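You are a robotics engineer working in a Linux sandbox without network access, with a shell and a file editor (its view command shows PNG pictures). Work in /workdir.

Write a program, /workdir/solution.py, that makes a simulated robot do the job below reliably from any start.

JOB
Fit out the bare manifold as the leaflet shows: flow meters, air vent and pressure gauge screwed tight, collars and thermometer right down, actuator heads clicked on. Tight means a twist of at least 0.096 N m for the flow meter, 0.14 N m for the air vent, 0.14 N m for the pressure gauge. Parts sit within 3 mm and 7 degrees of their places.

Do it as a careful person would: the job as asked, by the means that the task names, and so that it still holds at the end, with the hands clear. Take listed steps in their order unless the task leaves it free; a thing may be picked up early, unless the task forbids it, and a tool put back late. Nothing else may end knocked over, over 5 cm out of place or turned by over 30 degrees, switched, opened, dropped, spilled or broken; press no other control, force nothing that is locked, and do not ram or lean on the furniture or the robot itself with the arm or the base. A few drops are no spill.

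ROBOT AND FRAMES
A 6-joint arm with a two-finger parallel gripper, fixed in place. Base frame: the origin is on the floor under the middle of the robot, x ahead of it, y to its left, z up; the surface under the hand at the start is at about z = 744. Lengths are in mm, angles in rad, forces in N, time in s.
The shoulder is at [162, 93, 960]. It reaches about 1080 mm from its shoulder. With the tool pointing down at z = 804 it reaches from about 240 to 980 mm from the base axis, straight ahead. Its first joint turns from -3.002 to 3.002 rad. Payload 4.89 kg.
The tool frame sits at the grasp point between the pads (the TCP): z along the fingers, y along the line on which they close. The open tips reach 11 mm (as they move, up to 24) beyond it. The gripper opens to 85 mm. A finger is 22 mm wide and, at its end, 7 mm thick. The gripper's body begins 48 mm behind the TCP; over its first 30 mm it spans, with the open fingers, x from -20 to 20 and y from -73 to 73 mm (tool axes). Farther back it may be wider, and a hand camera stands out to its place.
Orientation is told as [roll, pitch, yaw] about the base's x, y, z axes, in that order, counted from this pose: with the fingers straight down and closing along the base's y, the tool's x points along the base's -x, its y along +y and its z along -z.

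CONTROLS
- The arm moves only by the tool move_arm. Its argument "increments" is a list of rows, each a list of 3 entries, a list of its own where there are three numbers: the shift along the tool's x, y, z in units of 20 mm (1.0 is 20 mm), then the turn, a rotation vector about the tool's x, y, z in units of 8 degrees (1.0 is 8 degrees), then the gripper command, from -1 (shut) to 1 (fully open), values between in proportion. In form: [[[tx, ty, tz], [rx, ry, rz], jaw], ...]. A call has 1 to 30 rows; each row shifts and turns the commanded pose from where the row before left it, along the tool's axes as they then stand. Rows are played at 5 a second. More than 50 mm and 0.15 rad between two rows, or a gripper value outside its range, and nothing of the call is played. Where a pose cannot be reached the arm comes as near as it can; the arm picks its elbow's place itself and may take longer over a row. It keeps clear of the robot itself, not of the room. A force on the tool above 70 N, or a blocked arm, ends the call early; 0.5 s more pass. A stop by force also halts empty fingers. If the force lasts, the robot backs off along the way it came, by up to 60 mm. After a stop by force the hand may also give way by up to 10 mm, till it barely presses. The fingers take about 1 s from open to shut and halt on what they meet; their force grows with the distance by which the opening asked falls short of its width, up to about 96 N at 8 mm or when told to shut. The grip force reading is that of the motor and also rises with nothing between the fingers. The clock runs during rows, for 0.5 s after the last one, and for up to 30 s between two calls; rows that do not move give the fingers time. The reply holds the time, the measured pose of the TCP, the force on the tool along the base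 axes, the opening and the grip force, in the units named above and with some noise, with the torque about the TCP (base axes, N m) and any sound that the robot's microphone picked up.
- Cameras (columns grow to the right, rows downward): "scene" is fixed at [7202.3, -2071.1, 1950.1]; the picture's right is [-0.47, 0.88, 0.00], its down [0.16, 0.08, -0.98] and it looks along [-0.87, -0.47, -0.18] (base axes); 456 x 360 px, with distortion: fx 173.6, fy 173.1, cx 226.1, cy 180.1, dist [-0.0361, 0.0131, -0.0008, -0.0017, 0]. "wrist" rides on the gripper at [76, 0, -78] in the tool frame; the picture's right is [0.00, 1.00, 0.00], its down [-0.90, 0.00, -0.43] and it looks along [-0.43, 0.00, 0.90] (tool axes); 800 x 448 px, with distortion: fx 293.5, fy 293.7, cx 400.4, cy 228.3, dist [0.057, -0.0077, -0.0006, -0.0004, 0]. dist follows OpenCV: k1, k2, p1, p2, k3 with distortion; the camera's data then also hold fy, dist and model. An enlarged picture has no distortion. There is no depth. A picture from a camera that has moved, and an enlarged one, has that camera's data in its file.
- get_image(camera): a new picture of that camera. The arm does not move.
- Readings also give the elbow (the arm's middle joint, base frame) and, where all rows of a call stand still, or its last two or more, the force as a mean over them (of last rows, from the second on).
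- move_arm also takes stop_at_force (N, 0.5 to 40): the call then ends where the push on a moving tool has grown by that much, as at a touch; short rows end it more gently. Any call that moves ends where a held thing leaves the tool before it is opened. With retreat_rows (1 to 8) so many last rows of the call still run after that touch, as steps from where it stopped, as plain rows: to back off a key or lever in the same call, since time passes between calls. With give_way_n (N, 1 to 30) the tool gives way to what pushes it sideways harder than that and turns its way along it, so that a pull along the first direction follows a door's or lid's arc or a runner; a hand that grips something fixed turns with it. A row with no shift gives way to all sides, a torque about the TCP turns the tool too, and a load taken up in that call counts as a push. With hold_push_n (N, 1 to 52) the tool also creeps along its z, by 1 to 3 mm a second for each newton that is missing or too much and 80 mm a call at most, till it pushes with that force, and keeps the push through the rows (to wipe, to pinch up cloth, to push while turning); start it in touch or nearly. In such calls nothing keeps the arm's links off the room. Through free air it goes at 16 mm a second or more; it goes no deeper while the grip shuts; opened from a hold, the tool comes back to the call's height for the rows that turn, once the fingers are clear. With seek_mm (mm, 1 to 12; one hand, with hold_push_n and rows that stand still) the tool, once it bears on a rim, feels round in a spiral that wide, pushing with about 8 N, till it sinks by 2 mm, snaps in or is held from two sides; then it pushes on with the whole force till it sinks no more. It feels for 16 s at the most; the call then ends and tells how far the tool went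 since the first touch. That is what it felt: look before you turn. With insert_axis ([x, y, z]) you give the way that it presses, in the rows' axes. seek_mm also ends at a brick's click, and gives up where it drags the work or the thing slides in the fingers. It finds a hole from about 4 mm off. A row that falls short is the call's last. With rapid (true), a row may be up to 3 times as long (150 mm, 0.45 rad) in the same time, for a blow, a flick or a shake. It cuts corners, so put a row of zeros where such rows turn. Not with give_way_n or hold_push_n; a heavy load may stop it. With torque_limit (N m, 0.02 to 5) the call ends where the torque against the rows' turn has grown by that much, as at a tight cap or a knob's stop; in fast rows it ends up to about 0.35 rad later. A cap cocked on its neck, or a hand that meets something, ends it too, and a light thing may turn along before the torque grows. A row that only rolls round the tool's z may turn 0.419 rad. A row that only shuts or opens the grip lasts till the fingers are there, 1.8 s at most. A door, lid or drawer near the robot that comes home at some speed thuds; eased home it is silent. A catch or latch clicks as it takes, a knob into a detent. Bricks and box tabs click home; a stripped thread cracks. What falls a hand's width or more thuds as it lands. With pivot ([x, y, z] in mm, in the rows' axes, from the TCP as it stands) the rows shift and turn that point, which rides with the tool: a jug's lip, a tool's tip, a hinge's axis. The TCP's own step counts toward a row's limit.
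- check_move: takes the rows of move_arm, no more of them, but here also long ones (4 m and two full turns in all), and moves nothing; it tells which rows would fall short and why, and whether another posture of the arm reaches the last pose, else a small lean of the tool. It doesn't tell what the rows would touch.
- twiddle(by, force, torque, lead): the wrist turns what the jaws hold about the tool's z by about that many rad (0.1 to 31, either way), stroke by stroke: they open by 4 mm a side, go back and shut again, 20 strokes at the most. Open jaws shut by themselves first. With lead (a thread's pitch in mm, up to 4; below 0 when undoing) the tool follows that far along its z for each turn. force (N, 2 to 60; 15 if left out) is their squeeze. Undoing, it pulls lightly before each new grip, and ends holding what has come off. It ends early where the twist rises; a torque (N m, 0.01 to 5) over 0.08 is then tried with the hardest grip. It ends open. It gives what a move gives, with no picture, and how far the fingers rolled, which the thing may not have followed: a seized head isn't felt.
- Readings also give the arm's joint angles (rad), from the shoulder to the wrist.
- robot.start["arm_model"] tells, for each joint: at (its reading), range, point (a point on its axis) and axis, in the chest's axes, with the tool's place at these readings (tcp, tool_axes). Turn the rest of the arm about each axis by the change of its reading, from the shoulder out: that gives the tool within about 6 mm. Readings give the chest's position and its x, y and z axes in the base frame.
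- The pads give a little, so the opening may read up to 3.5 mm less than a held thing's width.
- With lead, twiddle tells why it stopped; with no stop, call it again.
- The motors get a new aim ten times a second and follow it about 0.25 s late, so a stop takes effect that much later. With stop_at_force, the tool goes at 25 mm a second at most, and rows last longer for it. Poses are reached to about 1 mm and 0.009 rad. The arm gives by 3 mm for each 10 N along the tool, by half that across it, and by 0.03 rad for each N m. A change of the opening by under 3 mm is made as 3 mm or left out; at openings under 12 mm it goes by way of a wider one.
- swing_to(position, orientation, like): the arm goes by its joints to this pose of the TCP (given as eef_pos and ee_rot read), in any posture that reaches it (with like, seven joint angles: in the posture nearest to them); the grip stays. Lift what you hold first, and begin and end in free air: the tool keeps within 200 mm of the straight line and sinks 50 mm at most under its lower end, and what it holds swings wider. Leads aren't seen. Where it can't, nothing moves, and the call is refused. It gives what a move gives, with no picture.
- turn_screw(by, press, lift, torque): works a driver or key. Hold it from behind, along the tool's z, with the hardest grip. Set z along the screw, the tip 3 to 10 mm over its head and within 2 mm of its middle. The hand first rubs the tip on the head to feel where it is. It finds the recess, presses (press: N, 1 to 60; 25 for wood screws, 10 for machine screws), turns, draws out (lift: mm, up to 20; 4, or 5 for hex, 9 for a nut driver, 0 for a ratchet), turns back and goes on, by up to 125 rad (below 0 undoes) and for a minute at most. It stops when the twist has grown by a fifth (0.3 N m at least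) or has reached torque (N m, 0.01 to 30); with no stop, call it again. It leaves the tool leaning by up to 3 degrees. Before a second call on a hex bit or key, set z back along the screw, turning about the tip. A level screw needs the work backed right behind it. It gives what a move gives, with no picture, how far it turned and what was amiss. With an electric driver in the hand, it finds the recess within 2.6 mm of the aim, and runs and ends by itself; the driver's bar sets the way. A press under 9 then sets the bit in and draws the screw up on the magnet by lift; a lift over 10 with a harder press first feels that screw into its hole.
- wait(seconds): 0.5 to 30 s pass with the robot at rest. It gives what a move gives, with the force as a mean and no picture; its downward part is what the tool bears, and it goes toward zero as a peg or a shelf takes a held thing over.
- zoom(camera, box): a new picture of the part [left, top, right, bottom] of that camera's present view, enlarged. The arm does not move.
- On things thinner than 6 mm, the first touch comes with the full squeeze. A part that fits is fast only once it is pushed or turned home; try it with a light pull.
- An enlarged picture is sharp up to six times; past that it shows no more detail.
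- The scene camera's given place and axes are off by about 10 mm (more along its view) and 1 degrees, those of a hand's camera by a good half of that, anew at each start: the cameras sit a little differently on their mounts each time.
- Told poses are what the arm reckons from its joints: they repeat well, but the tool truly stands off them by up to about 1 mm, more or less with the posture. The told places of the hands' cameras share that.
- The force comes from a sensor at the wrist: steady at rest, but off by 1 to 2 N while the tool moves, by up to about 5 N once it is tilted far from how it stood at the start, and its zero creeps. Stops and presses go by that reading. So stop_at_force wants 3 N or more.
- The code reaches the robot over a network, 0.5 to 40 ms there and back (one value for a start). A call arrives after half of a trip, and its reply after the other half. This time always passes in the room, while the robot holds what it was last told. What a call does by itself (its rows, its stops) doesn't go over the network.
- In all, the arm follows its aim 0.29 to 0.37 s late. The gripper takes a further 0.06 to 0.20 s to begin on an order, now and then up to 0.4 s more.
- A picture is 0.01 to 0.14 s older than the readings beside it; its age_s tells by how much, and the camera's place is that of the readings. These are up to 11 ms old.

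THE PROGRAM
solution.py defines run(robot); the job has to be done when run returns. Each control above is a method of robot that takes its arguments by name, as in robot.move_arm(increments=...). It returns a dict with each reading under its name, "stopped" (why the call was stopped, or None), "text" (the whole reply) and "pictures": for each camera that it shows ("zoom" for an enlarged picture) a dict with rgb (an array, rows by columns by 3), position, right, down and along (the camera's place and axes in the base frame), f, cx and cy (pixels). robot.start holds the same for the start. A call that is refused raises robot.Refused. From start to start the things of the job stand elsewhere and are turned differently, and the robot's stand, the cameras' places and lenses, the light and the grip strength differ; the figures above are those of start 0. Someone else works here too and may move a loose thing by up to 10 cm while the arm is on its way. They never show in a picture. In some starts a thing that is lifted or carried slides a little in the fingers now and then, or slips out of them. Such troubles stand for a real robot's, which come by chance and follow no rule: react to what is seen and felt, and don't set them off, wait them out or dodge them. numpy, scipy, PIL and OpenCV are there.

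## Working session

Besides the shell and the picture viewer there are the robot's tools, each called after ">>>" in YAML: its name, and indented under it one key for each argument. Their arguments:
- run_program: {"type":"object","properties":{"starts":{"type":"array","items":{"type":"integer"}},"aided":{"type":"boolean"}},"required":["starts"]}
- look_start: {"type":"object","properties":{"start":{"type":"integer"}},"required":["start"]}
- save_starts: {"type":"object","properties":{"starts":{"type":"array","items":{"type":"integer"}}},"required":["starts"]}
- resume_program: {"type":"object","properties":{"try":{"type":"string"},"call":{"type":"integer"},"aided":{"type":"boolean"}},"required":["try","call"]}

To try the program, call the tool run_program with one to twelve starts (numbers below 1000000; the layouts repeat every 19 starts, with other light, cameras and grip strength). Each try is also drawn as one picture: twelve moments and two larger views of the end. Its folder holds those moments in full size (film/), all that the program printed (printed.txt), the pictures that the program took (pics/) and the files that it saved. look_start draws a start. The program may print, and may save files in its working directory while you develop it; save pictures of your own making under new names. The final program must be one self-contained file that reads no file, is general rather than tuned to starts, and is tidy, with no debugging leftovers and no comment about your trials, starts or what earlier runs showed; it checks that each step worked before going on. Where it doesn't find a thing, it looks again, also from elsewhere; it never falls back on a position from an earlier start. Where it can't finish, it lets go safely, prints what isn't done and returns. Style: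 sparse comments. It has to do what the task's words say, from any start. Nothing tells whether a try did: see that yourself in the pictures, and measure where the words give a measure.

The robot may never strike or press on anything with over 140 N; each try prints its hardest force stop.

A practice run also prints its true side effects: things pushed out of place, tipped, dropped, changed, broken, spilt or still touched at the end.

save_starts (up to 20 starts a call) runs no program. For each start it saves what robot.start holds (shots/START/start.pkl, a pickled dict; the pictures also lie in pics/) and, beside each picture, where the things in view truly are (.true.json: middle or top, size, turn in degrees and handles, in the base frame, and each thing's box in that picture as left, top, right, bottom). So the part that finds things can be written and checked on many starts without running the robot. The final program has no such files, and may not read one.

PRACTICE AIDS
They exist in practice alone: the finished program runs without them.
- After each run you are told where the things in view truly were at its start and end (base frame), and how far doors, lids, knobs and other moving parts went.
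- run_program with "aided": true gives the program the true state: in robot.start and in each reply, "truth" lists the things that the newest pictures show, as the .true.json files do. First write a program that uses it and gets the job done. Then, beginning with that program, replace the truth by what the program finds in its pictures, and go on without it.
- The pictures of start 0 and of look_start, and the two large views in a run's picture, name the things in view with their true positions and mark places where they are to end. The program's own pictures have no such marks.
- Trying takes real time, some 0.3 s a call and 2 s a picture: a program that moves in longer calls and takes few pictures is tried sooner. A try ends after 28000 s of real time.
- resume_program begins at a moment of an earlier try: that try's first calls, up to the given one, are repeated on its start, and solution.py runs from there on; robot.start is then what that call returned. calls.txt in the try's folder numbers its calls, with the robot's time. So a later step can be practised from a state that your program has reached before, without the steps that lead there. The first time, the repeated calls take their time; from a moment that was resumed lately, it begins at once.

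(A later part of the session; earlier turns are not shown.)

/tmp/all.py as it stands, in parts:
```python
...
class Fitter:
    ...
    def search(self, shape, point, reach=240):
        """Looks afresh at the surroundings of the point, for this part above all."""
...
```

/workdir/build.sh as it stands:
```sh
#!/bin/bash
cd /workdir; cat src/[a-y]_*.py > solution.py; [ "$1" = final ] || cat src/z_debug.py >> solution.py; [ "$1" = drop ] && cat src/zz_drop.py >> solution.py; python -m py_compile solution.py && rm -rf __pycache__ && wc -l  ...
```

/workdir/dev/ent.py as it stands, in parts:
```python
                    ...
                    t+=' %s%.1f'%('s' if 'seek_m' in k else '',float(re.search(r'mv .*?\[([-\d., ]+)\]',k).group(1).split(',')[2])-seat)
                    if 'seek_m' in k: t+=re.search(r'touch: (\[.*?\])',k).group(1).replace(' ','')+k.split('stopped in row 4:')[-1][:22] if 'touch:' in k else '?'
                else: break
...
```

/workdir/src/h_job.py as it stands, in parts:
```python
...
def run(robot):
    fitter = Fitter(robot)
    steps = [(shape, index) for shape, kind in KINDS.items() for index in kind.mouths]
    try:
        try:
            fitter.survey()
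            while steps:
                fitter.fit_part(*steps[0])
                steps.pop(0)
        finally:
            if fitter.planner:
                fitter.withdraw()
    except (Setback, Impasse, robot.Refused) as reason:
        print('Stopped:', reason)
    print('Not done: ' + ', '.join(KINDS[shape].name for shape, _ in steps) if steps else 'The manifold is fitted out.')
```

```bash
cd /workdir && cat src/g_plan.py
```

```text
# ---------------------------------------------------------------- planning

# The tool's pose at a part, the part in tool axes, its width between the pads, and the opening to come with.
Grasp = namedtuple('Grasp', 'pose held width opening')


@lru_cache(maxsize=None)
def holds(shape, scale):
    """Ways to hold a part across its axis, as (cost, the part in tool axes); those from above come first."""
    kind = KINDS[shape]
    low, high = scale * np.array(kind.grip)
    tip = tip_reach(2 * shape.radius * scale)
    found = [(.3 * k, Body(shape, UP * (tip + scale * height), -UP, scale)) for k, height in enumerate(kind.tips)]
    for slant, side in product((20, 30, 40, 45, 50, 60, 75, 90, 110, 130, 135), (-1, 1)):
        axis = heading(0, (180 - side * slant) * DEG)
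        for across, depth in ((0, 15), (0, 10), (0, 6.5), (3.5, 7), (6, 5), (6.5, 4), (-3, 8), (-5, 6)):
            middle = np.array([across * np.sign(axis[0] * axis[2]), 0, tip - depth])
            line = middle + np.arange(low - high, high - low)[:, None] / 2 * axis
            contact = ((abs(line[:, 0]) < 9) & (line[:, 2] < tip - 2)).sum() / 2
            found.append(((slant / 45) ** 2 + 4 / contact + abs(across) / 20,
                          Body(shape, middle - axis * (low + high) / 2, axis, scale)))
    return found


def spins(held, target, count=24):
    """Tool poses in reach, all round the target's axis, at which the held part is on the target."""
    base = frame(target.axis, UP if abs(target.axis[2]) < .999 else target.foot)
    for spin in np.linspace(0, 2 * np.pi, count, endpoint=False):
        axes = base @ turn(spin * UP) @ frame(held.axis, UP if held.axis[2] > -.999 else heading(0)).T
        if axes[2, 2] < -np.cos(62 * DEG):
            pose = Pose(target.foot - axes @ held.foot, axes)
            if pose.in_reach:
                yield pose


def strain(pose):
    return .8 * (pose.tilt / (45 * DEG)) ** 2 + .04 * pose.roll ** 2 + 3 * pose.axes[2, 1] ** 2


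def cheapest(options, room):
    """Yields the (cost, option) pairs' options in order, with little room counted as a cost and none as a bar."""
    ready = []
    for cost, option in sorted(options, key=lambda pair: pair[0]) + [(np.inf, None)]:
        ready.sort(key=lambda pair: -pair[0])
        while ready and ready[-1][0] <= cost:
            yield ready.pop()[1]
        spare = room(option) if option else 0
        if spare > 0:
            ready.append((cost + .08 * max(8 - spare, 0), option))


class Planner:
    HOVER = 55.

    def __init__(self, arm, scene):
        self.arm, self.scene, self.tried = arm, scene, []

    def room(self, poses, gap, held=None, skip=None):
        """The least spare room between the robot, with what it holds, and the things on the table."""
        solids, least = self.scene.solids(skip), np.inf
        middles, sizes = np.array([s[0] for s in solids]), np.array([length(s[2]) for s in solids])
        hand, wanted = hand_points(round(gap))
        if held:
            hand, wanted = np.r_[hand, held.skin], np.r_[wanted, np.full(len(held.skin), -2)]
        for pose in poses:
            if not pose.in_reach:
                return -1
            points = pose.place + hand @ pose.axes.T
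            least = min(least, 4 * (points[:, 2] - wanted - self.scene.table).min())
            if least > 0:
                near = [solids[0], *compress(solids, length(middles - pose.backed(90).place) < sizes + 150)]
                least = min(least, (distance(points, near) - wanted).min(),
                            distance(arm_points(pose), solids).min() - ARM_RADIUS)
            if least <= 0:
                break
        return least

    def ways(self, goal, held):
        """Stops on ways to the goal that keep clear of everything, the lowest first."""
        start, gap = self.arm.aim, self.arm.gap if held else self.arm.opening
        wanted = min(18, self.room([start], gap, held) - 1, self.room([goal], gap, held) - 1)
        front = self.scene.at(0, -130, 0)
        for height, detour in product(self.scene.table + np.array([0, 140, 190, 240, 290, 360]), (False, True)):
            a, b = start.raised_to(height), goal.raised_to(height)
            middle = a.toward(b, .5)
            stops = [a, Pose(np.r_[front[:2], middle.place[2]], middle.axes), b] if detour else [a, b]
            stops = [p for p in stops if min(length(p.place - start.place), length(p.place - goal.place)) > 1] + [goal]
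            way = (p for a, b in zip([start] + stops, stops) for p in a.way_to(b, 25, .25))
            if all(self.room([p], gap, held) > max(wanted, 0)
                   or (wanted < 0 and length(p.place[:2] - start.place[:2]) < 1) for p in way):
                yield stops

    def route(self, goal, held=None, onward=()):
        """A clear way that the arm can follow, and then go onward from; None if there is none."""
        return next((stops for stops in islice(self.ways(goal, held), 4) if self.arm.can_follow(*stops, *onward)), None)

    def placings(self, held, target, gap, skip=None):
        """Poses that put the held part on the target, with room to come down and to draw back."""
        def room(pose):
            return self.room([pose, pose.backed(30), pose.shifted(25 * UP), pose.shifted(70 * UP)], gap, skip=skip)
        return cheapest([(strain(pose), pose) for pose in spins(held, target)], room)

    def room_to_take(self, body, grasp):
        pose, held, width, opening = grasp
        spare = self.room([pose, pose.backed(20), pose.backed(self.HOVER)], opening, skip=body)
        if spare <= 0 or distance(hand_points(round(opening))[0], held.solids).min() < 1:
            return 0
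        return min(spare, self.room([pose], width, skip=body))

    def grasps(self, body, target):
        """Grasps across the part's axis; those from which it can go straight to the target cost less."""
        for cost, held in holds(body.shape, body.scale):
            poses = list(spins(held, body))
            if poses and not any(self.placings(held, target, body.width + 6, body)):
                cost += 2
            for pose, (spare, dearer) in product(poses, ((16, 0), (8, .25))):
                yield cost + strain(pose) + dearer, Grasp(pose, held, body.width, body.width + spare)

    @staticmethod
    def snatches(body):
        """Any way at all of getting the pads round some piece of a part that lies in a tight spot."""
        spots = [body.waist] + [body.at(height) for height in np.arange(5, body.shape.height, 12)]
        for yaw, tilt, roll in product(range(0, 360, 20), (5, 15, 25, 36, 48, 60), range(0, 360, 15)):
            axes = pointing(yaw * DEG, tilt * DEG) @ turn(roll * DEG * UP)
            if abs(axes[2, 1]) > .3 or not Pose(body.waist, axes).in_reach:
                continue
            cost = strain(Pose(body.waist, axes)) + 2 * abs(np.sin(2 * angle(body.axis, axes[:, 1])))
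            for spot, depth in product(spots, (2, 8)):
                x, y, z = ((body.skin - spot) @ axes).T
                y = y[(abs(x) < 12) & (z < depth + 1)]
                width = np.ptp(y) if len(y) else 0
                if width > 5.5:
                    pose = Pose(spot + axes[:, 1] * (y.min() + width / 2), axes).backed(tip_reach(width) - depth)
                    grasp = Grasp(pose, pose.holds(body), width, width + 8)
                    yield cost + length(spot - body.waist) / 30 - depth / 10, grasp

    def way_out(self, body, grasp):
        """Small shifts and turns that work the part free, and then a lift; None if none are found."""
        pose, held, width, _ = grasp
        start, steps = (0,) * 5, np.r_[np.eye(5), -np.eye(5)]
        ways, queue = {start: [pose]}, [(0, start)]
        while queue and len(ways) < 700:
            at = heappop(queue)[1]
            if self.room((ways[at][-1].shifted(rise * UP) for rise in range(30, 91, 15)), width, held, body) > 0:
                return ways[at][1:] + [ways[at][-1].shifted(40 * UP)]
            for to in set(map(tuple, at + steps)) - set(ways):
                swing = 8 * DEG * (to[3] * UP + to[4] * pose.axes[:, 1])
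                there = pose.turned(swing, pose.place).shifted(6 * self.scene.axes @ to[:3])
                ways[to] = ways[at] + [there]
                if self.room([there], width, held, body) > 0:
                    covered = self.scene.hidden(there.carries(held), body.middle + 1e4 * UP)
                    heappush(queue, (len(ways[to]) - 1.5 * to[2] + 40 * covered, to))
        return None

    def reach_for(self, body, grasps):
        """The best grasp not yet tried that the arm can get to, with the ways there and out; else None."""
        def untried(grasp):
            return not any(map(grasp.pose.resembles, self.tried))
        for grasp in islice(filter(untried, cheapest(grasps, partial(self.room_to_take, body))), 30):
            self.tried.append(grasp.pose)
            way_out = self.way_out(body, grasp)
            stops = way_out and self.route(grasp.pose.backed(self.HOVER), onward=[grasp.pose, way_out[-1]])
            if stops:
                return grasp, stops, way_out
        return None

    def lay_downs(self, held, spots):
        """Poses for putting the held part on a free spot of the table."""
        options, shape = [], held.shape
        for (i, spot), (k, lean) in product(enumerate(spots), enumerate(np.array(KINDS[shape].lays) * DEG)):
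            for yaw in np.arange(0, 360, 30) * DEG if lean else [0]:
                axis = heading(bearing(-spot) + yaw, lean)
                foot = np.r_[(spot - axis * shape.height / 2)[:2], self.scene.table - shape.lowest(lean) * held.scale]
                options += [(.1 * i + 1.5 * k + 2 * (np.cos(yaw) < -.1) + strain(pose), pose)
                            for pose in spins(held, Body(shape, foot, axis, held.scale))]
        gap = min(self.arm.gap + 12, OPEN)
        return cheapest(options, lambda p: self.room([p, p.backed(40), p.shifted(40 * UP)], gap))

    def sweep(self, pose, gap):
        """The first pose and the angle of the longest free turn about the tool's own axis."""
        step = 10 * DEG
        poses = [pose.turned(pose.axes[:, 2] * (k * step - pose.roll), pose.place) for k in range(-16, 17)]
        runs = [list(run) for free, run in groupby(poses, lambda p: self.room([p], gap) > 2) if free]
        if not runs or len(max(runs, key=len)) < 4:
            raise Setback('no room to turn the part')
        run = max(runs, key=len)
        return run[0], (len(run) - 1) * step
```

```bash
cd /workdir && grep -n -B14 -A2 "< screw_in" runs/030_start106/log.txt | sed -e 's/stopped in row/SIR/; s/  */ /g; s/\[ /[/g; s/ cpu .*//; s/stops so far.* N//' | cut -c1-170 | head -56
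```

```text
79- 94 145.2 mv 2 [587.2, -474.9, 897.1] q6 -2.79 F [-0.8 -1. 0.2] Tz -0.01 gap 35.2 0
80- 95 146.3 mv 1 [587.5, -474.8, 897.2] q6 -2.79 F [0.9 -0.3 0.3] Tz -0.01 gap 21.6 88
81- 96 148.0 mv 9 torque=0.12 [587.7, -475.5, 896.3] q6 0.54 F [-0.9 -3.9 -0.3] Tz 0.01 gap 21.6 87
82- 97 151.0 mv 19 torque=0.12 [587.5, -475.0, 895.8] q6 2.79 F [-1.5 -1. -0.5] Tz -0.02 gap 21.6 88
83- 97 156.4 < stroke -0.01
84- 98 156.4 mv 1 [587.4, -475.0, 896.8] q6 2.79 F [-1.2 -0.8 -0.5] Tz 0.0 gap 35.2 0
85- 99 158.7 mv 14 [587.4, -475.1, 896.8] q6 -2.79 F [-1.2 -1. -0.5] Tz -0.01 gap 35.2 0
86- 100 162.2 mv 2 [587.4, -475.1, 896.9] q6 -2.79 F [-1.2 -0.7 -0.5] Tz -0.01 gap 35.2 0
87- 101 163.3 mv 1 [587.5, -475.1, 897.0] q6 -2.79 F [-0.7 -0.8 -0.3] Tz -0.02 gap 21.6 88
88- 102 165.0 mv 30 torque=0.12 [587.8, -475.4, 896.3] q6 -0.25 F [0.1 0.6 0.1] Tz -0.15 gap 21.6 88 SIR 23: TORQUE
89- 103 170.2 mv 1 [587.8, -475.4, 896.3] q6 -0.22 F [-0.6 0.1 0. ] Tz 0.15 gap 21.6 88
90- 104 171.1 mv 1 [587.8, -475.4, 896.3] q6 -0.17 F [-0.6 -0.5 0.2] Tz 0.16 gap 21.6 88
91- 105 172.0 mv 1 [587.8, -475.4, 896.3] q6 -0.12 F [-0.5 -0.3 -0.3] Tz 0.19 gap 21.6 87
92- 105 172.9 < stroke 0.21
93: 105 172.9 < screw_in True
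94- 106 172.9 mv 1 [587.8, -475.4, 896.3] q6 -0.11 F [-0.1 0.2 0.1] Tz -0.01 gap 28.8 0
95- 108 174.0 mv 8 [587.1, -475.0, 961.4] q6 -0.11 F [-0.4 0.6 -0.1] Tz -0.02 gap 28.8 0
--
167- 172 273.7 mv 1 [546.7, -516.1, 895.7] q6 -0.88 F [-2.9 0. 0.6] Tz -0.02 gap 35.2 0
168- 173 275.0 mv 5 [546.8, -516.6, 895.7] q6 -2.79 F [-2.7 -0.1 0.6] Tz -0.01 gap 35.2 0
169- 174 276.8 mv 2 [546.8, -516.6, 895.6] q6 -2.79 F [-2.6 -0.1 0.6] Tz 0.0 gap 35.2 0
170- 175 277.9 mv 1 [547.7, -516.4, 895.7] q6 -2.79 F [0.3 0.6 0.4] Tz 0.02 gap 21.6 88
171- 176 279.6 mv 16 torque=0.12 [547.2, -516.0, 895.3] q6 -0.88 F [-0.1 -0.3 0.2] Tz 0.0 gap 21.6 88
172- 176 283.5 < stroke -0.02
173- 177 283.5 mv 1 [546.7, -517.1, 895.4] q6 -0.88 F [-3.2 -0.7 -0.1] Tz -0.02 gap 35.2 0
174- 178 284.8 mv 5 [546.8, -517.1, 895.5] q6 -2.80 F [-2.4 -1.1 0.1] Tz -0.01 gap 35.2 0
175- 179 286.7 mv 2 [546.8, -517.0, 895.4] q6 -2.80 F [-2.5 -1.1 -0.2] Tz -0.01 gap 35.2 1
176- 180 287.8 mv 1 [547.7, -516.8, 895.7] q6 -2.79 F [0.3 -1.5 -0.4] Tz -0.04 gap 21.6 88
177- 181 289.5 mv 16 torque=0.12 [547.0, -516.1, 895.2] q6 -1.01 F [-2.7 0.7 0.3] Tz -0.14 gap 21.6 88 SIR 16: TORQUE
178- 182 293.4 mv 1 [547.0, -516.1, 895.2] q6 -0.97 F [-3.3 0.6 0.1] Tz 0.13 gap 21.6 87
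179- 183 294.3 mv 1 [547.1, -516.1, 895.1] q6 -0.92 F [-3.6 0.4 0.2] Tz 0.16 gap 21.6 88
180- 183 295.2 < stroke 0.20
181: 183 295.2 < screw_in True
182- 184 295.2 mv 1 [547.1, -516.1, 895.2] q6 -0.91 F [-3.2 0.4 0.3] Tz -0.02 gap 28.8 0
183- 186 296.5 mv 8 [547.3, -516.1, 960.0] q6 -0.91 F [-3.2 0.4 0. ] Tz 0.0 gap 29.2 0
--
254- 249 400.0 < stroke 0.00
255- 250 400.0 mv 1 [507.1, -557.4, 896.7] q6 2.27 F [-3. -0.8 0.8] Tz -0.01 gap 35.2 1
256- 251 401.4 mv 6 [507.0, -557.5, 896.7] q6 0.18 F [-2.7 -0.7 -0.6] Tz 0.0 gap 35.2 0
257- 252 403.3 mv 2 [507.0, -557.5, 896.7] q6 0.18 F [-2.3 -0.9 0. ] Tz 0.0 gap 35.2 0
258- 253 404.4 mv 1 [507.9, -557.0, 896.7] q6 0.18 F [-0.3 -0.2 0.8] Tz -0.01 gap 21.6 87
259- 254 406.1 mv 18 torque=0.12 [508.0, -557.2, 896.2] q6 2.27 F [1.5 -0.9 -0.5] Tz 0.03 gap 21.6 88
260- 254 410.4 < stroke 0.04
261- 255 410.4 mv 1 [506.8, -557.5, 897.1] q6 2.27 F [-3.2 0.1 -0.8] Tz -0.02 gap 34.8 0
262- 256 411.7 mv 6 [506.9, -557.5, 897.2] q6 0.17 F [-2.4 -0.1 -0.5] Tz -0.02 gap 34.8 0
263- 257 413.7 mv 2 [506.9, -557.5, 897.2] q6 0.17 F [-2.3 -0.4 -0.5] Tz -0.02 gap 34.8 0
264- 258 414.8 mv 1 [507.6, -557.3, 897.5] q6 0.18 F [0. 0.2 -0.2] Tz -0.06 gap 21.6 88
265- 259 416.5 mv 18 torque=0.12 [507.7, -557.2, 897.4] q6 0.43 F [-1.5 0.2 -0.5] Tz -0.14 gap 21.6 88 SIR 4: TORQUE
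266- 260 417.8 mv 1 [507.7, -557.2, 897.4] q6 0.47 F [-2.8 -0.4 -0.8] Tz 0.14 gap 21.6 88
267- 260 418.8 < stroke 0.20
268: 260 418.8 < screw_in True
269- 261 418.8 mv 1 [507.7, -557.2, 897.4] q6 0.47 F [-2.4 -0.4 -0.5] Tz -0.02 gap 29.2 0
270- 263 419.9 mv 8 [507.8, -557.4, 962.0] q6 0.47 F [-2.2 -0.5 -0.4] Tz -0.02 gap 29.2 0
--
403- 394 627.4 mv 9 torque=0.17 [460.7, -605.1, 909.3] q6 0.53 F [-0.1 6.1 0.7] Tz 0.03 gap 35.2 88
404- 395 629.9 mv 19 torque=0.17 [461.3, -606.5, 908.7] q6 2.80 F [1.6 -0.6 -2.2] Tz 0.02 gap 35.2 88
```

```bash
cd /workdir && ./build.sh final && (python -m pyflakes solution.py || true) && awk 'length>120{print FILENAME": "FNR}' solution.py; grep -n -E "open\(|pickle|truth|print\(" solution.py; python - <<'E'
import ast,re
s=open('/workdir/solution.py').read()
t=ast.parse(s)
names=set()
for n in ast.walk(t):
    if isinstance(n,(ast.FunctionDef,ast.ClassDef)): names.add(n.name)
    if isinstance(n,ast.alias): names.add(n.asname or n.name)
    if isinstance(n,ast.Name) and isinstance(n.ctx,ast.Store): names.add(n.id)
    if isinstance(n,ast.Attribute) and isinstance(n.ctx,ast.Store): names.add(n.attr)
print([n for n in names if len(re.findall(r'\b'+re.escape(n)+r'\b',s))<2])
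for f in ast.walk(t):
    if isinstance(f,ast.FunctionDef):
        st={n.id for n in ast.walk(f) if isinstance(n,ast.Name) and isinstance(n.ctx,ast.Store)}|{a.arg for a in f.args.args}
        ld={n.id for n in ast.walk(f) if isinstance(n,ast.Name) and isinstance(n.ctx,ast.Load)}
        if st-ld-{'_','self'}: print(f.name,st-ld-{'_','self'})
E
```

```text
1666 solution.py
1665:        print('Stopped:', reason)
1666:    print('Not done: ' + ', '.join(KINDS[shape].name for shape, _ in steps) if steps else 'The manifold is fitted out.')
[]
python3.13: No module named pyflakes
```

```bash
cd /workdir && python - <<'E'
import glob,re,numpy as np
rows=[]
for d in sorted(glob.glob('runs/02*_*')+glob.glob('runs/030_*')):
    try: L=open(d+'/log.txt').read().split('\n')
    except: continue
    part=None;T=[]
    for i,l in enumerate(L):
        if '> fit_part' in l: part=l.split('[')[1][:5]
        if '< screw_in True' in l:
            mv=[x for x in L[:i] if ' mv ' in x]
            tz=lambda x: float(re.search(r'Tz (\S+)',x).group(1))
            gf=lambda x: int(re.search(r'gap \S+ (-?\d+)',x).group(1))
            k=len(mv)-1
            while gf(mv[k-1])>10: k-=1
            nxt=[x for x in L[i:] if ' mv ' in x and gf(x)<5][:2]
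            if nxt: rows.append((d[5:],part,tz(mv[k-1]),tz(mv[k]),tz(mv[-1]),np.mean([tz(x) for x in nxt]),gf(mv[-1])))
for p in ('flow ','air v','press'):
    r=[x for x in rows if x[1]==p]; a=np.array([x[2:6] for x in r])
    print(p,len(r),'open',a[:,0].min(),a[:,0].max(),'closed',a[:,1].min(),a[:,1].max(),'final-zero',np.sort(a[:,2]-a[:,3])[:8].round(3))
    print(sorted(r,key=lambda x:x[4]-x[5])[:3])
E
```

```text
flow  164 open -0.04 0.05 closed -0.1 0.05 final-zero [0.155 0.16  0.16  0.16  0.17  0.17  0.17  0.175]
[('024_start40', 'flow ', -0.01, -0.07, 0.15, np.float64(-0.005), 65), ('029_start99', 'flow ', 0.01, -0.07, 0.16, np.float64(0.0), 94), ('029_start99', 'flow ', 0.0, -0.1, 0.16, np.float64(0.0), 94)]
air v 54 open -0.03 0.03 closed -0.05 0.11 final-zero [0.255 0.255 0.26  0.265 0.265 0.27  0.275 0.295]
[('025_start71', 'air v', -0.02, -0.05, 0.24, np.float64(-0.015), 39), ('029_start91', 'air v', 0.0, -0.04, 0.25, np.float64(-0.005), 71), ('030_start109', 'air v', -0.01, -0.03, 0.26, np.float64(0.0), 26)]
press 54 open -0.03 0.03 closed -0.04 0.08 final-zero [0.325 0.355 0.37  0.38  0.45  0.47  0.475 0.475]
[('025_start76', 'press', 0.0, 0.0, 0.3, np.float64(-0.025), 70), ('025_start71', 'press', -0.01, -0.02, 0.34, np.float64(-0.015), 38), ('025_start72', 'press', 0.02, 0.01, 0.37, np.float64(0.0), 76)]
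```

```bash
cd /workdir && cp -r src src_030 && sed -i 's/    except (Setback, Impasse, robot.Refused) as reason:/    except Exception as reason:/' src/h_job.py && ./build.sh final && tail -n 17 solution.py
```

```text
1666 solution.py


def run(robot):
    fitter = Fitter(robot)
    steps = [(shape, index) for shape, kind in KINDS.items() for index in kind.mouths]
    try:
        try:
            fitter.survey()
            while steps:
                fitter.fit_part(*steps[0])
                steps.pop(0)
        finally:
            if fitter.planner:
                fitter.withdraw()
    except Exception as reason:
        print('Stopped:', reason)
    print('Not done: ' + ', '.join(KINDS[shape].name for shape, _ in steps) if steps else 'The manifold is fitted out.')
```

>>> run_program:
  starts: [114,115,116,117,118,119,120,121,122,123,124,125]
  aided: false

```text
start 114: the program ran to its end; ended at 937 s after 681 calls; force stops 1, the hardest at 70 N; side effects: none; picture: runs/031_start114/film.png
truly, at the start (base frame, mm): locking collar middle [759.0, -70.0, 751.0], turned -146.0 degrees; locking collar middle [648.0, -105.0, 751.0], turned -118.0 degrees; dial thermometer middle [262.0, -464.0, 761.0], turned -120.0 degrees; flow meter middle [569.0, -132.0, 798.0], turned -126.0 degrees; flow meter middle [622.0, -170.0, 798.0], turned -126.0 degrees; actuator head middle [270.0, -631.0, 764.0], turned 125.0 degrees; flow meter middle [675.0, -209.0, 798.0], turned -126.0 degrees; actuator head middle [349.0, -690.0, 764.0], turned 132.0 degrees; air vent middle [429.0, -580.0, 798.0], turned -121.0 degrees; pressure gauge middle [368.0, -543.0, 783.0], turned -121.0 degrees; gauge block middle [368.0, -543.0, 758.0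], turned -31.0 degrees
truly, at the end (base frame, mm): locking collar middle [572.0, -364.0, 872.0], turned 148.0 degrees; locking collar middle [503.0, -444.0, 872.0], turned 150.0 degrees; locking collar middle [538.0, -403.0, 872.0], turned -172.0 degrees; dial thermometer middle [611.0, -320.0, 863.0], turned -104.0 degrees; flow meter middle [503.0, -444.0, 880.0], turned 159.0 degrees; actuator head middle [465.0, -340.0, 846.0], turned -88.0 degrees; flow meter middle [538.0, -404.0, 880.0], turned 164.0 degrees; actuator head middle [430.0, -380.0, 846.0], turned -157.0 degrees; flow meter middle [573.0, -364.0, 880.0], turned 173.0 degrees; actuator head middle [500.0, -300.0, 846.0], turned 74.0 degrees; air vent middle [462.0, -491.0, 879.0], turned -161.0 degrees; pressure gauge middle [387.0, -430.0, 835.0], turned -162.0 degrees; flow meter block middle [622.0, -170.0, 758.0], turned -36.0 degrees; gauge block middle [368.0, -543.0, 758.0], turned -31.0 degrees; leaflet middle [842.0, -442.0, 881.0], turned -154.0 degrees
The manifold is fitted out.

start 115: the program ran to its end; ended at 919 s after 621 calls; force stops 0; side effects: none; picture: runs/031_start115/film.png
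truly, at the start (base frame, mm): locking collar middle [614.0, 51.0, 754.0], turned 64.0 degrees; locking collar middle [713.0, -27.0, 754.0], turned -119.0 degrees; locking collar middle [789.0, -119.0, 754.0], turned -140.0 degrees; dial thermometer middle [271.0, -355.0, 766.0], turned -37.0 degrees; flow meter middle [612.0, -58.0, 803.0], turned -133.0 degrees; actuator head middle [246.0, -507.0, 768.0], turned 51.0 degrees; flow meter middle [660.0, -103.0, 803.0], turned -133.0 degrees; actuator head middle [246.0, -640.0, 767.0], turned 20.0 degrees; flow meter middle [709.0, -148.0, 803.0], turned -133.0 degrees; actuator head middle [411.0, -646.0, 768.0], turned -38.0 degrees; air vent middle [422.0, -537.0, 802.0], turned -130.0 degrees; pressure gauge middle [367.0, -491.0, 787.0], turned -130.0 degrees
truly, at the end (base frame, mm): locking collar middle [603.0, -287.0, 877.0], turned 5.0 degrees; locking collar middle [570.0, -329.0, 877.0], turned -176.0 degrees; locking collar middle [537.0, -371.0, 877.0], turned -141.0 degrees; dial thermometer middle [639.0, -241.0, 867.0], turned 40.0 degrees; flow meter middle [536.0, -371.0, 884.0], turned 127.0 degrees; actuator head middle [526.0, -227.0, 851.0], turned 52.0 degrees; flow meter middle [603.0, -287.0, 884.0], turned 140.0 degrees; actuator head middle [493.0, -268.0, 851.0], turned 145.0 degrees; flow meter middle [569.0, -329.0, 884.0], turned 79.0 degrees; actuator head middle [460.0, -310.0, 851.0], turned -124.0 degrees; air vent middle [497.0, -420.0, 883.0], turned 166.0 degrees; pressure gauge middle [418.0, -363.0, 840.0], turned 163.0 degrees; flow meter block middle [661.0, -103.0, 762.0], turned -43.0 degrees; leaflet middle [879.0, -330.0, 875.0], turned -152.0 degrees
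The manifold is fitted out.

start 116: the program ran to its end; ended at 1102 s after 709 calls; force stops 2, the hardest at 70 N; side effects: none; picture: runs/031_start116/film.png
truly, at the start (base frame, mm): locking collar middle [759.0, -128.0, 741.0], turned -36.0 degrees; locking collar middle [715.0, -100.0, 741.0], turned -102.0 degrees; locking collar middle [896.0, -206.0, 741.0], turned 156.0 degrees; dial thermometer middle [265.0, -579.0, 753.0], turned -30.0 degrees; flow meter middle [658.0, -156.0, 789.0], turned -150.0 degrees; actuator head middle [271.0, -664.0, 761.0], turned -141.0 degrees; flow meter middle [691.0, -213.0, 789.0], turned -150.0 degrees; actuator head middle [369.0, -685.0, 754.0], turned -73.0 degrees; flow meter middle [724.0, -271.0, 789.0], turned -150.0 degrees; actuator head middle [513.0, -848.0, 754.0], turned 20.0 degrees; air vent middle [413.0, -613.0, 788.0], turned -152.0 degrees; pressure gauge middle [379.0, -549.0, 774.0], turned -152.0 degrees; flow meter block middle [691.0, -213.0, 749.0], turned -60.0 degrees
truly, at the end (base frame, mm): locking collar middle [626.0, -470.0, 864.0], turned -95.0 degrees; locking collar middle [590.0, -511.0, 864.0], turned -165.0 degrees; locking collar middle [660.0, -430.0, 864.0], turned 106.0 degrees; dial thermometer middle [699.0, -386.0, 854.0], turned -24.0 degrees; flow meter middle [625.0, -470.0, 871.0], turned -149.0 degrees; actuator head middle [516.0, -446.0, 837.0], turned -159.0 degrees; flow meter middle [590.0, -511.0, 871.0], turned -147.0 degrees; actuator head middle [587.0, -365.0, 837.0], turned 88.0 degrees; flow meter middle [660.0, -430.0, 871.0], turned -142.0 degrees; actuator head middle [552.0, -406.0, 837.0], turned -127.0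 degrees; air vent middle [548.0, -558.0, 870.0], turned -160.0 degrees; pressure gauge middle [472.0, -497.0, 826.0], turned -120.0 degrees; flow meter block middle [691.0, -213.0, 749.0], turned -60.0 degrees; gauge block middle [379.0, -549.0, 749.0], turned -62.0 degrees; leaflet middle [912.0, -502.0, 870.0], turned -152.0 degrees
The manifold is fitted out.

start 117: the program ran to its end; ended at 1011 s after 631 calls; force stops 0; side effects: none; picture: runs/031_start117/film.png
truly, at the start (base frame, mm): locking collar middle [705.0, 34.0, 742.0], turned -172.0 degrees; locking collar middle [729.0, -69.0, 742.0], turned -120.0 degrees; locking collar middle [822.0, -98.0, 742.0], turned -131.0 degrees; dial thermometer middle [266.0, -317.0, 755.0], turned 38.0 degrees; flow meter middle [627.0, -82.0, 794.0], turned -137.0 degrees; actuator head middle [205.0, -410.0, 756.0], turned -97.0 degrees; flow meter middle [676.0, -134.0, 794.0], turned -137.0 degrees; actuator head middle [255.0, -495.0, 756.0], turned 119.0 degrees; flow meter middle [724.0, -186.0, 794.0], turned -137.0 degrees; actuator head middle [346.0, -626.0, 756.0], turned -9.0 degrees; air vent middle [441.0, -561.0, 793.0], turned -132.0 degrees; pressure gauge middle [384.0, -509.0, 777.0], turned -132.0 degrees; flow meter block middle [676.0, -134.0, 751.0], turned -47.0 degrees
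truly, at the end (base frame, mm): locking collar middle [600.0, -305.0, 874.0], turned -171.0 degrees; locking collar middle [521.0, -388.0, 874.0], turned 179.0 degrees; locking collar middle [561.0, -347.0, 874.0], turned 174.0 degrees; dial thermometer middle [644.0, -260.0, 863.0], turned 110.0 degrees; flow meter middle [521.0, -387.0, 882.0], turned 155.0 degrees; actuator head middle [446.0, -315.0, 845.0], turned -169.0 degrees; flow meter middle [561.0, -346.0, 882.0], turned 147.0 degrees; actuator head middle [525.0, -233.0, 845.0], turned 81.0 degrees; flow meter middle [600.0, -305.0, 882.0], turned 135.0 degrees; actuator head middle [485.0, -274.0, 845.0], turned 45.0 degrees; air vent middle [474.0, -436.0, 880.0], turned 177.0 degrees; pressure gauge middle [396.0, -367.0, 834.0], turned -175.0 degrees; flow meter block middle [676.0, -134.0, 751.0], turned -47.0 degrees; leaflet middle [864.0, -385.0, 872.0], turned -158.0 degrees
The manifold is fitted out.

start 118: the program ran to its end; ended at 964 s after 629 calls; force stops 0; side effects: none; picture: runs/031_start118/film.png
truly, at the start (base frame, mm): locking collar middle [759.0, 50.0, 749.0], turned -117.0 degrees; locking collar middle [780.0, -38.0, 749.0], turned -150.0 degrees; locking collar middle [841.0, -59.0, 749.0], turned -114.0 degrees; dial thermometer middle [371.0, -417.0, 754.0], turned -147.0 degrees; flow meter middle [668.0, -50.0, 801.0], turned -124.0 degrees; actuator head middle [212.0, -467.0, 763.0], turned -10.0 degrees; flow meter middle [726.0, -90.0, 801.0], turned -124.0 degrees; actuator head middle [321.0, -575.0, 763.0], turned 16.0 degrees; flow meter middle [785.0, -129.0, 801.0], turned -124.0 degrees; actuator head middle [397.0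, -636.0, 763.0], turned 30.0 degrees; air vent middle [490.0, -554.0, 800.0], turned -126.0 degrees; pressure gauge middle [428.0, -509.0, 784.0], turned -126.0 degrees; gauge block middle [428.0, -509.0, 758.0], turned -36.0 degrees
truly, at the end (base frame, mm): locking collar middle [643.0, -264.0, 881.0], turned -113.0 degrees; locking collar middle [606.0, -308.0, 881.0], turned -159.0 degrees; locking collar middle [568.0, -352.0, 881.0], turned -170.0 degrees; dial thermometer middle [684.0, -217.0, 870.0], turned 139.0 degrees; flow meter middle [568.0, -351.0, 889.0], turned 99.0 degrees; actuator head middle [527.0, -240.0, 852.0], turned 50.0 degrees; flow meter middle [606.0, -308.0, 889.0], turned 107.0 degrees; actuator head middle [565.0, -196.0, 852.0], turned 26.0 degrees; flow meter middle [643.0, -265.0, 889.0], turned 124.0 degrees; actuator head middle [489.0, -283.0, 852.0], turned -135.0 degrees; air vent middle [523.0, -402.0, 888.0], turned 150.0 degrees; pressure gauge middle [442.0, -337.0, 841.0], turned 143.0 degrees; flow meter block middle [726.0, -90.0, 758.0], turned -34.0 degrees; leaflet middle [903.0, -343.0, 872.0], turned -156.0 degrees
The manifold is fitted out.

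start 119: the program ran to its end; ended at 976 s after 669 calls; force stops 0; side effects: none; picture: runs/031_start119/film.png
truly, at the start (base frame, mm): locking collar middle [797.0, -70.0, 748.0], turned -119.0 degrees; locking collar middle [847.0, -271.0, 748.0], turned -151.0 degrees; locking collar middle [882.0, -184.0, 748.0], turned -180.0 degrees; dial thermometer middle [455.0, -373.0, 760.0], turned 10.0 degrees; flow meter middle [645.0, -160.0, 797.0], turned -108.0 degrees; actuator head middle [280.0, -539.0, 762.0], turned -75.0 degrees; flow meter middle [709.0, -181.0, 797.0], turned -108.0 degrees; actuator head middle [381.0, -708.0, 762.0], turned 129.0 degrees; flow meter middle [773.0, -202.0, 797.0], turned -108.0 degrees; actuator head middle [488.0, -701.0, 762.0], turned -157.0 degrees; air vent middle [566.0, -675.0, 796.0], turned -137.0 degrees; pressure gauge middle [516.0, -622.0, 781.0], turned -137.0 degrees
truly, at the end (base frame, mm): locking collar middle [694.0, -408.0, 873.0], turned -99.0 degrees; locking collar middle [618.0, -486.0, 873.0], turned 159.0 degrees; locking collar middle [656.0, -448.0, 873.0], turned 131.0 degrees; dial thermometer middle [736.0, -366.0, 863.0], turned 52.0 degrees; flow meter middle [657.0, -448.0, 880.0], turned -160.0 degrees; actuator head middle [586.0, -378.0, 846.0], turned 131.0 degrees; flow meter middle [619.0, -486.0, 880.0], turned -170.0 degrees; actuator head middle [548.0, -417.0, 846.0], turned -157.0 degrees; flow meter middle [695.0, -409.0, 880.0], turned -145.0 degrees; actuator head middle [624.0, -340.0, 846.0], turned 86.0 degrees; air vent middle [574.0, -532.0, 879.0], turned -152.0 degrees; pressure gauge middle [501.0, -466.0, 835.0], turned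 -154.0 degrees; flow meter block middle [709.0, -181.0, 756.0], turned -18.0 degrees; leaflet middle [961.0, -490.0, 878.0], turned -159.0 degrees
The manifold is fitted out.

start 120: the program ran to its end; ended at 907 s after 576 calls; force stops 0; side effects: none; picture: runs/031_start120/film.png
truly, at the start (base frame, mm): locking collar middle [695.0, 99.0, 755.0], turned -92.0 degrees; locking collar middle [770.0, 8.0, 755.0], turned -98.0 degrees; locking collar middle [830.0, -10.0, 755.0], turned 121.0 degrees; dial thermometer middle [203.0, -389.0, 768.0], turned -110.0 degrees; flow meter middle [627.0, -6.0, 807.0], turned -132.0 degrees; actuator head middle [228.0, -478.0, 769.0], turned -173.0 degrees; flow meter middle [680.0, -53.0, 807.0], turned -132.0 degrees; actuator head middle [301.0, -523.0, 777.0], turned -138.0 degrees; flow meter middle [733.0, -100.0, 807.0], turned -132.0 degrees; actuator head middle [383.0, -551.0, 769.0], turned -38.0 degrees; air vent middle [430.0, -475.0, 806.0], turned -129.0 degrees; pressure gauge middle [370.0, -426.0, 790.0], turned -129.0 degrees; gauge block middle [370.0, -426.0, 764.0], turned -39.0 degrees
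truly, at the end (base frame, mm): locking collar middle [612.0, -227.0, 887.0], turned -91.0 degrees; locking collar middle [540.0, -316.0, 887.0], turned -160.0 degrees; locking collar middle [576.0, -272.0, 887.0], turned 66.0 degrees; dial thermometer middle [651.0, -179.0, 876.0], turned -18.0 degrees; flow meter middle [540.0, -316.0, 894.0], turned 65.0 degrees; actuator head middle [459.0, -250.0, 858.0], turned -149.0 degrees; flow meter middle [576.0, -272.0, 894.0], turned 76.0 degrees; actuator head middle [531.0, -161.0, 858.0], turned -49.0 degrees; flow meter middle [612.0, -227.0, 894.0], turned 53.0 degrees; actuator head middle [495.0, -206.0, 858.0], turned 52.0 degrees; air vent middle [497.0, -368.0, 893.0], turned 108.0 degrees; pressure gauge middle [414.0, -306.0, 846.0], turned 106.0 degrees; flow meter block middle [680.0, -53.0, 764.0], turned -42.0 degrees; gauge block middle [370.0, -426.0, 764.0], turned -39.0 degrees; leaflet middle [881.0, -285.0, 882.0], turned -154.0 degrees
The manifold is fitted out.

start 121: the program ran to its end; ended at 939 s after 616 calls; force stops 0; side effects: none; picture: runs/031_start121/film.png
truly, at the start (base frame, mm): locking collar middle [701.0, -92.0, 742.0], turned -108.0 degrees; locking collar middle [625.0, -99.0, 742.0], turned -144.0 degrees; locking collar middle [758.0, -205.0, 742.0], turned -129.0 degrees; dial thermometer middle [277.0, -436.0, 754.0], turned 78.0 degrees; flow meter middle [591.0, -162.0, 791.0], turned -145.0 degrees; actuator head middle [177.0, -582.0, 755.0], turned 131.0 degrees; flow meter middle [629.0, -216.0, 791.0], turned -145.0 degrees; actuator head middle [238.0, -667.0, 755.0], turned -140.0 degrees; flow meter middle [667.0, -271.0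, 791.0], turned -145.0 degrees; actuator head middle [505.0, -727.0, 755.0], turned 2.0 degrees; air vent middle [362.0, -654.0, 790.0], turned -142.0 degrees; pressure gauge middle [318.0, -597.0, 775.0], turned -142.0 degrees; flow meter block middle [629.0, -216.0, 750.0], turned -55.0 degrees
truly, at the end (base frame, mm): locking collar middle [547.0, -471.0, 865.0], turned -172.0 degrees; locking collar middle [511.0, -510.0, 865.0], turned 135.0 degrees; locking collar middle [584.0, -431.0, 865.0], turned 180.0 degrees; dial thermometer middle [623.0, -388.0, 855.0], turned 74.0 degrees; flow meter middle [511.0, -510.0, 873.0], turned 68.0 degrees; actuator head middle [512.0, -365.0, 839.0], turned 69.0 degrees; flow meter middle [547.0, -470.0, 873.0], turned 77.0 degrees; actuator head middle [439.0, -443.0, 839.0], turned -150.0 degrees; flow meter middle [584.0, -431.0, 873.0], turned 88.0 degrees; actuator head middle [476.0, -404.0, 839.0], turned 140.0 degrees; air vent middle [468.0, -556.0, 872.0], turned 97.0 degrees; pressure gauge middle [394.0, -493.0, 828.0], turned 93.0 degrees; flow meter block middle [629.0, -216.0, 750.0], turned -55.0 degrees; leaflet middle [853.0, -504.0, 862.0], turned -158.0 degrees
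The manifold is fitted out.

start 122: the program ran to its end; ended at 894 s after 583 calls; force stops 0; side effects: none; picture: runs/031_start122/film.png
truly, at the start (base frame, mm): locking collar middle [650.0, -44.0, 745.0], turned -126.0 degrees; locking collar middle [704.0, -99.0, 745.0], turned -110.0 degrees; locking collar middle [694.0, -171.0, 745.0], turned -118.0 degrees; dial thermometer middle [211.0, -457.0, 757.0], turned 104.0 degrees; flow meter middle [534.0, -152.0, 793.0], turned -118.0 degrees; actuator head middle [170.0, -580.0, 758.0], turned 47.0 degrees; flow meter middle [592.0, -182.0, 793.0], turned -118.0 degrees; actuator head middle [212.0, -651.0, 758.0], turned -151.0 degrees; flow meter middle [650.0, -213.0, 793.0], turned -118.0 degrees; actuator head middle [270.0, -716.0, 758.0], turned 15.0 degrees; air vent middle [420.0, -667.0, 792.0], turned -137.0 degrees; pressure gauge middle [371.0, -614.0, 777.0], turned -137.0 degrees; flow meter block middle [592.0, -182.0, 753.0], turned -28.0 degrees; leaflet middle [814.0, -426.0, 876.0], turned -156.0 degrees
truly, at the end (base frame, mm): locking collar middle [542.0, -365.0, 867.0], turned 173.0 degrees; locking collar middle [508.0, -406.0, 867.0], turned -171.0 degrees; locking collar middle [474.0, -448.0, 867.0], turned 138.0 degrees; dial thermometer middle [579.0, -321.0, 857.0], turned 127.0 degrees; flow meter middle [474.0, -447.0, 874.0], turned 23.0 degrees; actuator head middle [468.0, -303.0, 841.0], turned 57.0 degrees; flow meter middle [508.0, -406.0, 874.0], turned -160.0 degrees; actuator head middle [400.0, -385.0, 841.0], turned -164.0 degrees; flow meter middle [543.0, -365.0, 874.0], turned -154.0 degrees; actuator head middle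 [434.0, -344.0, 841.0], turned -129.0 degrees; air vent middle [434.0, -495.0, 873.0], turned -150.0 degrees; pressure gauge middle [357.0, -436.0, 830.0], turned -154.0 degrees; flow meter block middle [592.0, -183.0, 753.0], turned -28.0 degrees; leaflet middle [814.0, -426.0, 876.0], turned -156.0 degrees
The manifold is fitted out.

start 123: the program ran to its end; ended at 1147 s after 770 calls; force stops 0; side effects: none; picture: runs/031_start123/film.png
truly, at the start (base frame, mm): locking collar middle [872.0, -287.0, 756.0], turned -124.0 degrees; locking collar middle [953.0, -234.0, 756.0], turned -129.0 degrees; dial thermometer middle [390.0, -386.0, 767.0], turned 144.0 degrees; flow meter middle [748.0, -141.0, 802.0], turned -157.0 degrees; actuator head middle [263.0, -589.0, 769.0], turned -140.0 degrees; actuator head middle [358.0, -649.0, 769.0], turned 43.0 degrees; flow meter middle [798.0, -258.0, 802.0], turned -157.0 degrees; actuator head middle [482.0, -800.0, 769.0], turned -161.0 degrees; air vent middle [545.0, -664.0, 801.0], turned -143.0 degrees; pressure gauge middle [503.0, -609.0, 787.0], turned -143.0 degrees; gauge block middle [503.0, -609.0, 763.0], turned -53.0 degrees
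truly, at the end (base frame, mm): locking collar middle [657.0, -441.0, 874.0], turned 164.0 degrees; locking collar middle [619.0, -476.0, 874.0], turned -173.0 degrees; locking collar middle [695.0, -406.0, 874.0], turned -161.0 degrees; dial thermometer middle [736.0, -367.0, 865.0], turned -165.0 degrees; flow meter middle [695.0, -406.0, 881.0], turned 33.0 degrees; actuator head middle [556.0, -408.0, 849.0], turned -157.0 degrees; flow meter middle [620.0, -476.0, 881.0], turned 18.0 degrees; actuator head middle [593.0, -372.0, 849.0], turned 133.0 degrees; flow meter middle [657.0, -441.0, 881.0], turned 26.0 degrees; actuator head middle [631.0, -338.0, 849.0], turned 176.0 degrees; air vent middle [575.0, -518.0, 880.0], turned 74.0 degrees; pressure gauge middle [509.0, -452.0, 838.0], turned 72.0 degrees; flow meter block middle [773.0, -200.0, 763.0], turned -67.0 degrees; leaflet middle [899.0, -548.0, 873.0], turned -165.0 degrees
The manifold is fitted out.

start 124: the program ran to its end; ended at 1041 s after 667 calls; force stops 0; side effects: none; picture: runs/031_start124/film.png
truly, at the start (base frame, mm): locking collar middle [757.0, -59.0, 755.0], turned -106.0 degrees; locking collar middle [781.0, -118.0, 755.0], turned -128.0 degrees; locking collar middle [857.0, -180.0, 755.0], turned -130.0 degrees; dial thermometer middle [295.0, -479.0, 766.0], turned -19.0 degrees; flow meter middle [652.0, -172.0, 801.0], turned -112.0 degrees; actuator head middle [263.0, -652.0, 768.0], turned 154.0 degrees; flow meter middle [710.0, -196.0, 801.0], turned -112.0 degrees; actuator head middle [395.0, -731.0, 768.0], turned 178.0 degrees; flow meter middle [769.0, -220.0, 801.0], turned -112.0 degrees; actuator head middle [597.0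, -743.0, 768.0], turned 15.0 degrees; air vent middle [509.0, -633.0, 800.0], turned -117.0 degrees; pressure gauge middle [447.0, -602.0, 786.0], turned -117.0 degrees; gauge block middle [447.0, -602.0, 762.0], turned -27.0 degrees
truly, at the end (base frame, mm): locking collar middle [576.0, -478.0, 873.0], turned -175.0 degrees; locking collar middle [610.0, -439.0, 873.0], turned 174.0 degrees; locking collar middle [642.0, -400.0, 873.0], turned -180.0 degrees; dial thermometer middle [678.0, -357.0, 863.0], turned 56.0 degrees; flow meter middle [609.0, -440.0, 880.0], turned -167.0 degrees; actuator head middle [505.0, -418.0, 848.0], turned -164.0 degrees; flow meter middle [576.0, -479.0, 880.0], turned -178.0 degrees; actuator head middle [571.0, -340.0, 847.0], turned 83.0 degrees; flow meter middle [642.0, -400.0, 880.0], turned -175.0 degrees; actuator head middle [538.0, -380.0, 847.0], turned -116.0 degrees; air vent middle [537.0, -525.0, 879.0], turned -143.0 degrees; pressure gauge middle [463.0, -468.0, 837.0], turned -163.0 degrees; flow meter block middle [710.0, -196.0, 762.0], turned -22.0 degrees; leaflet middle [927.0, -449.0, 879.0], turned -155.0 degrees
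The manifold is fitted out.

start 125: the program ran to its end; ended at 1134 s after 760 calls; force stops 0; side effects: none; picture: runs/031_start125/film.png
truly, at the start (base frame, mm): locking collar middle [687.0, -125.0, 746.0], turned -95.0 degrees; locking collar middle [722.0, -215.0, 746.0], turned -124.0 degrees; locking collar middle [817.0, -239.0, 746.0], turned -116.0 degrees; dial thermometer middle [298.0, -555.0, 758.0], turned 143.0 degrees; flow meter middle [625.0, -220.0, 797.0], turned -134.0 degrees; actuator head middle [166.0, -647.0, 760.0], turned -52.0 degrees; flow meter middle [676.0, -270.0, 797.0], turned -134.0 degrees; actuator head middle [266.0, -723.0, 760.0], turned -71.0 degrees; flow meter middle [727.0, -319.0, 797.0], turned -134.0 degrees; actuator head middle [305.0, -810.0, 760.0], turned 166.0 degrees; air vent middle [411.0, -756.0, 796.0], turned -141.0 degrees; pressure gauge middle [362.0, -696.0, 780.0], turned -141.0 degrees
truly, at the end (base frame, mm): locking collar middle [548.0, -517.0, 877.0], turned -157.0 degrees; locking collar middle [507.0, -558.0, 877.0], turned 160.0 degrees; locking collar middle [587.0, -475.0, 877.0], turned -170.0 degrees; dial thermometer middle [631.0, -431.0, 866.0], turned -159.0 degrees; flow meter middle [508.0, -557.0, 885.0], turned 162.0 degrees; actuator head middle [473.0, -445.0, 849.0], turned -133.0 degrees; flow meter middle [548.0, -516.0, 885.0], turned -20.0 degrees; actuator head middle [513.0, -403.0, 849.0], turned 52.0 degrees; flow meter middle [588.0, -475.0, 885.0], turned -14.0 degrees; actuator head middle [433.0, -485.0, 849.0], turned -16.0 degrees; air vent middle [461.0, -606.0, 884.0], turned 4.0 degrees; pressure gauge middle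 [383.0, -536.0, 837.0], turned 0.0 degrees; flow meter block middle [675.0, -271.0, 754.0], turned -44.0 degrees; leaflet middle [850.0, -551.0, 875.0], turned -158.0 degrees; gauge block middle [362.0, -696.0, 754.0], turned -51.0 degrees
The manifold is fitted out.
```

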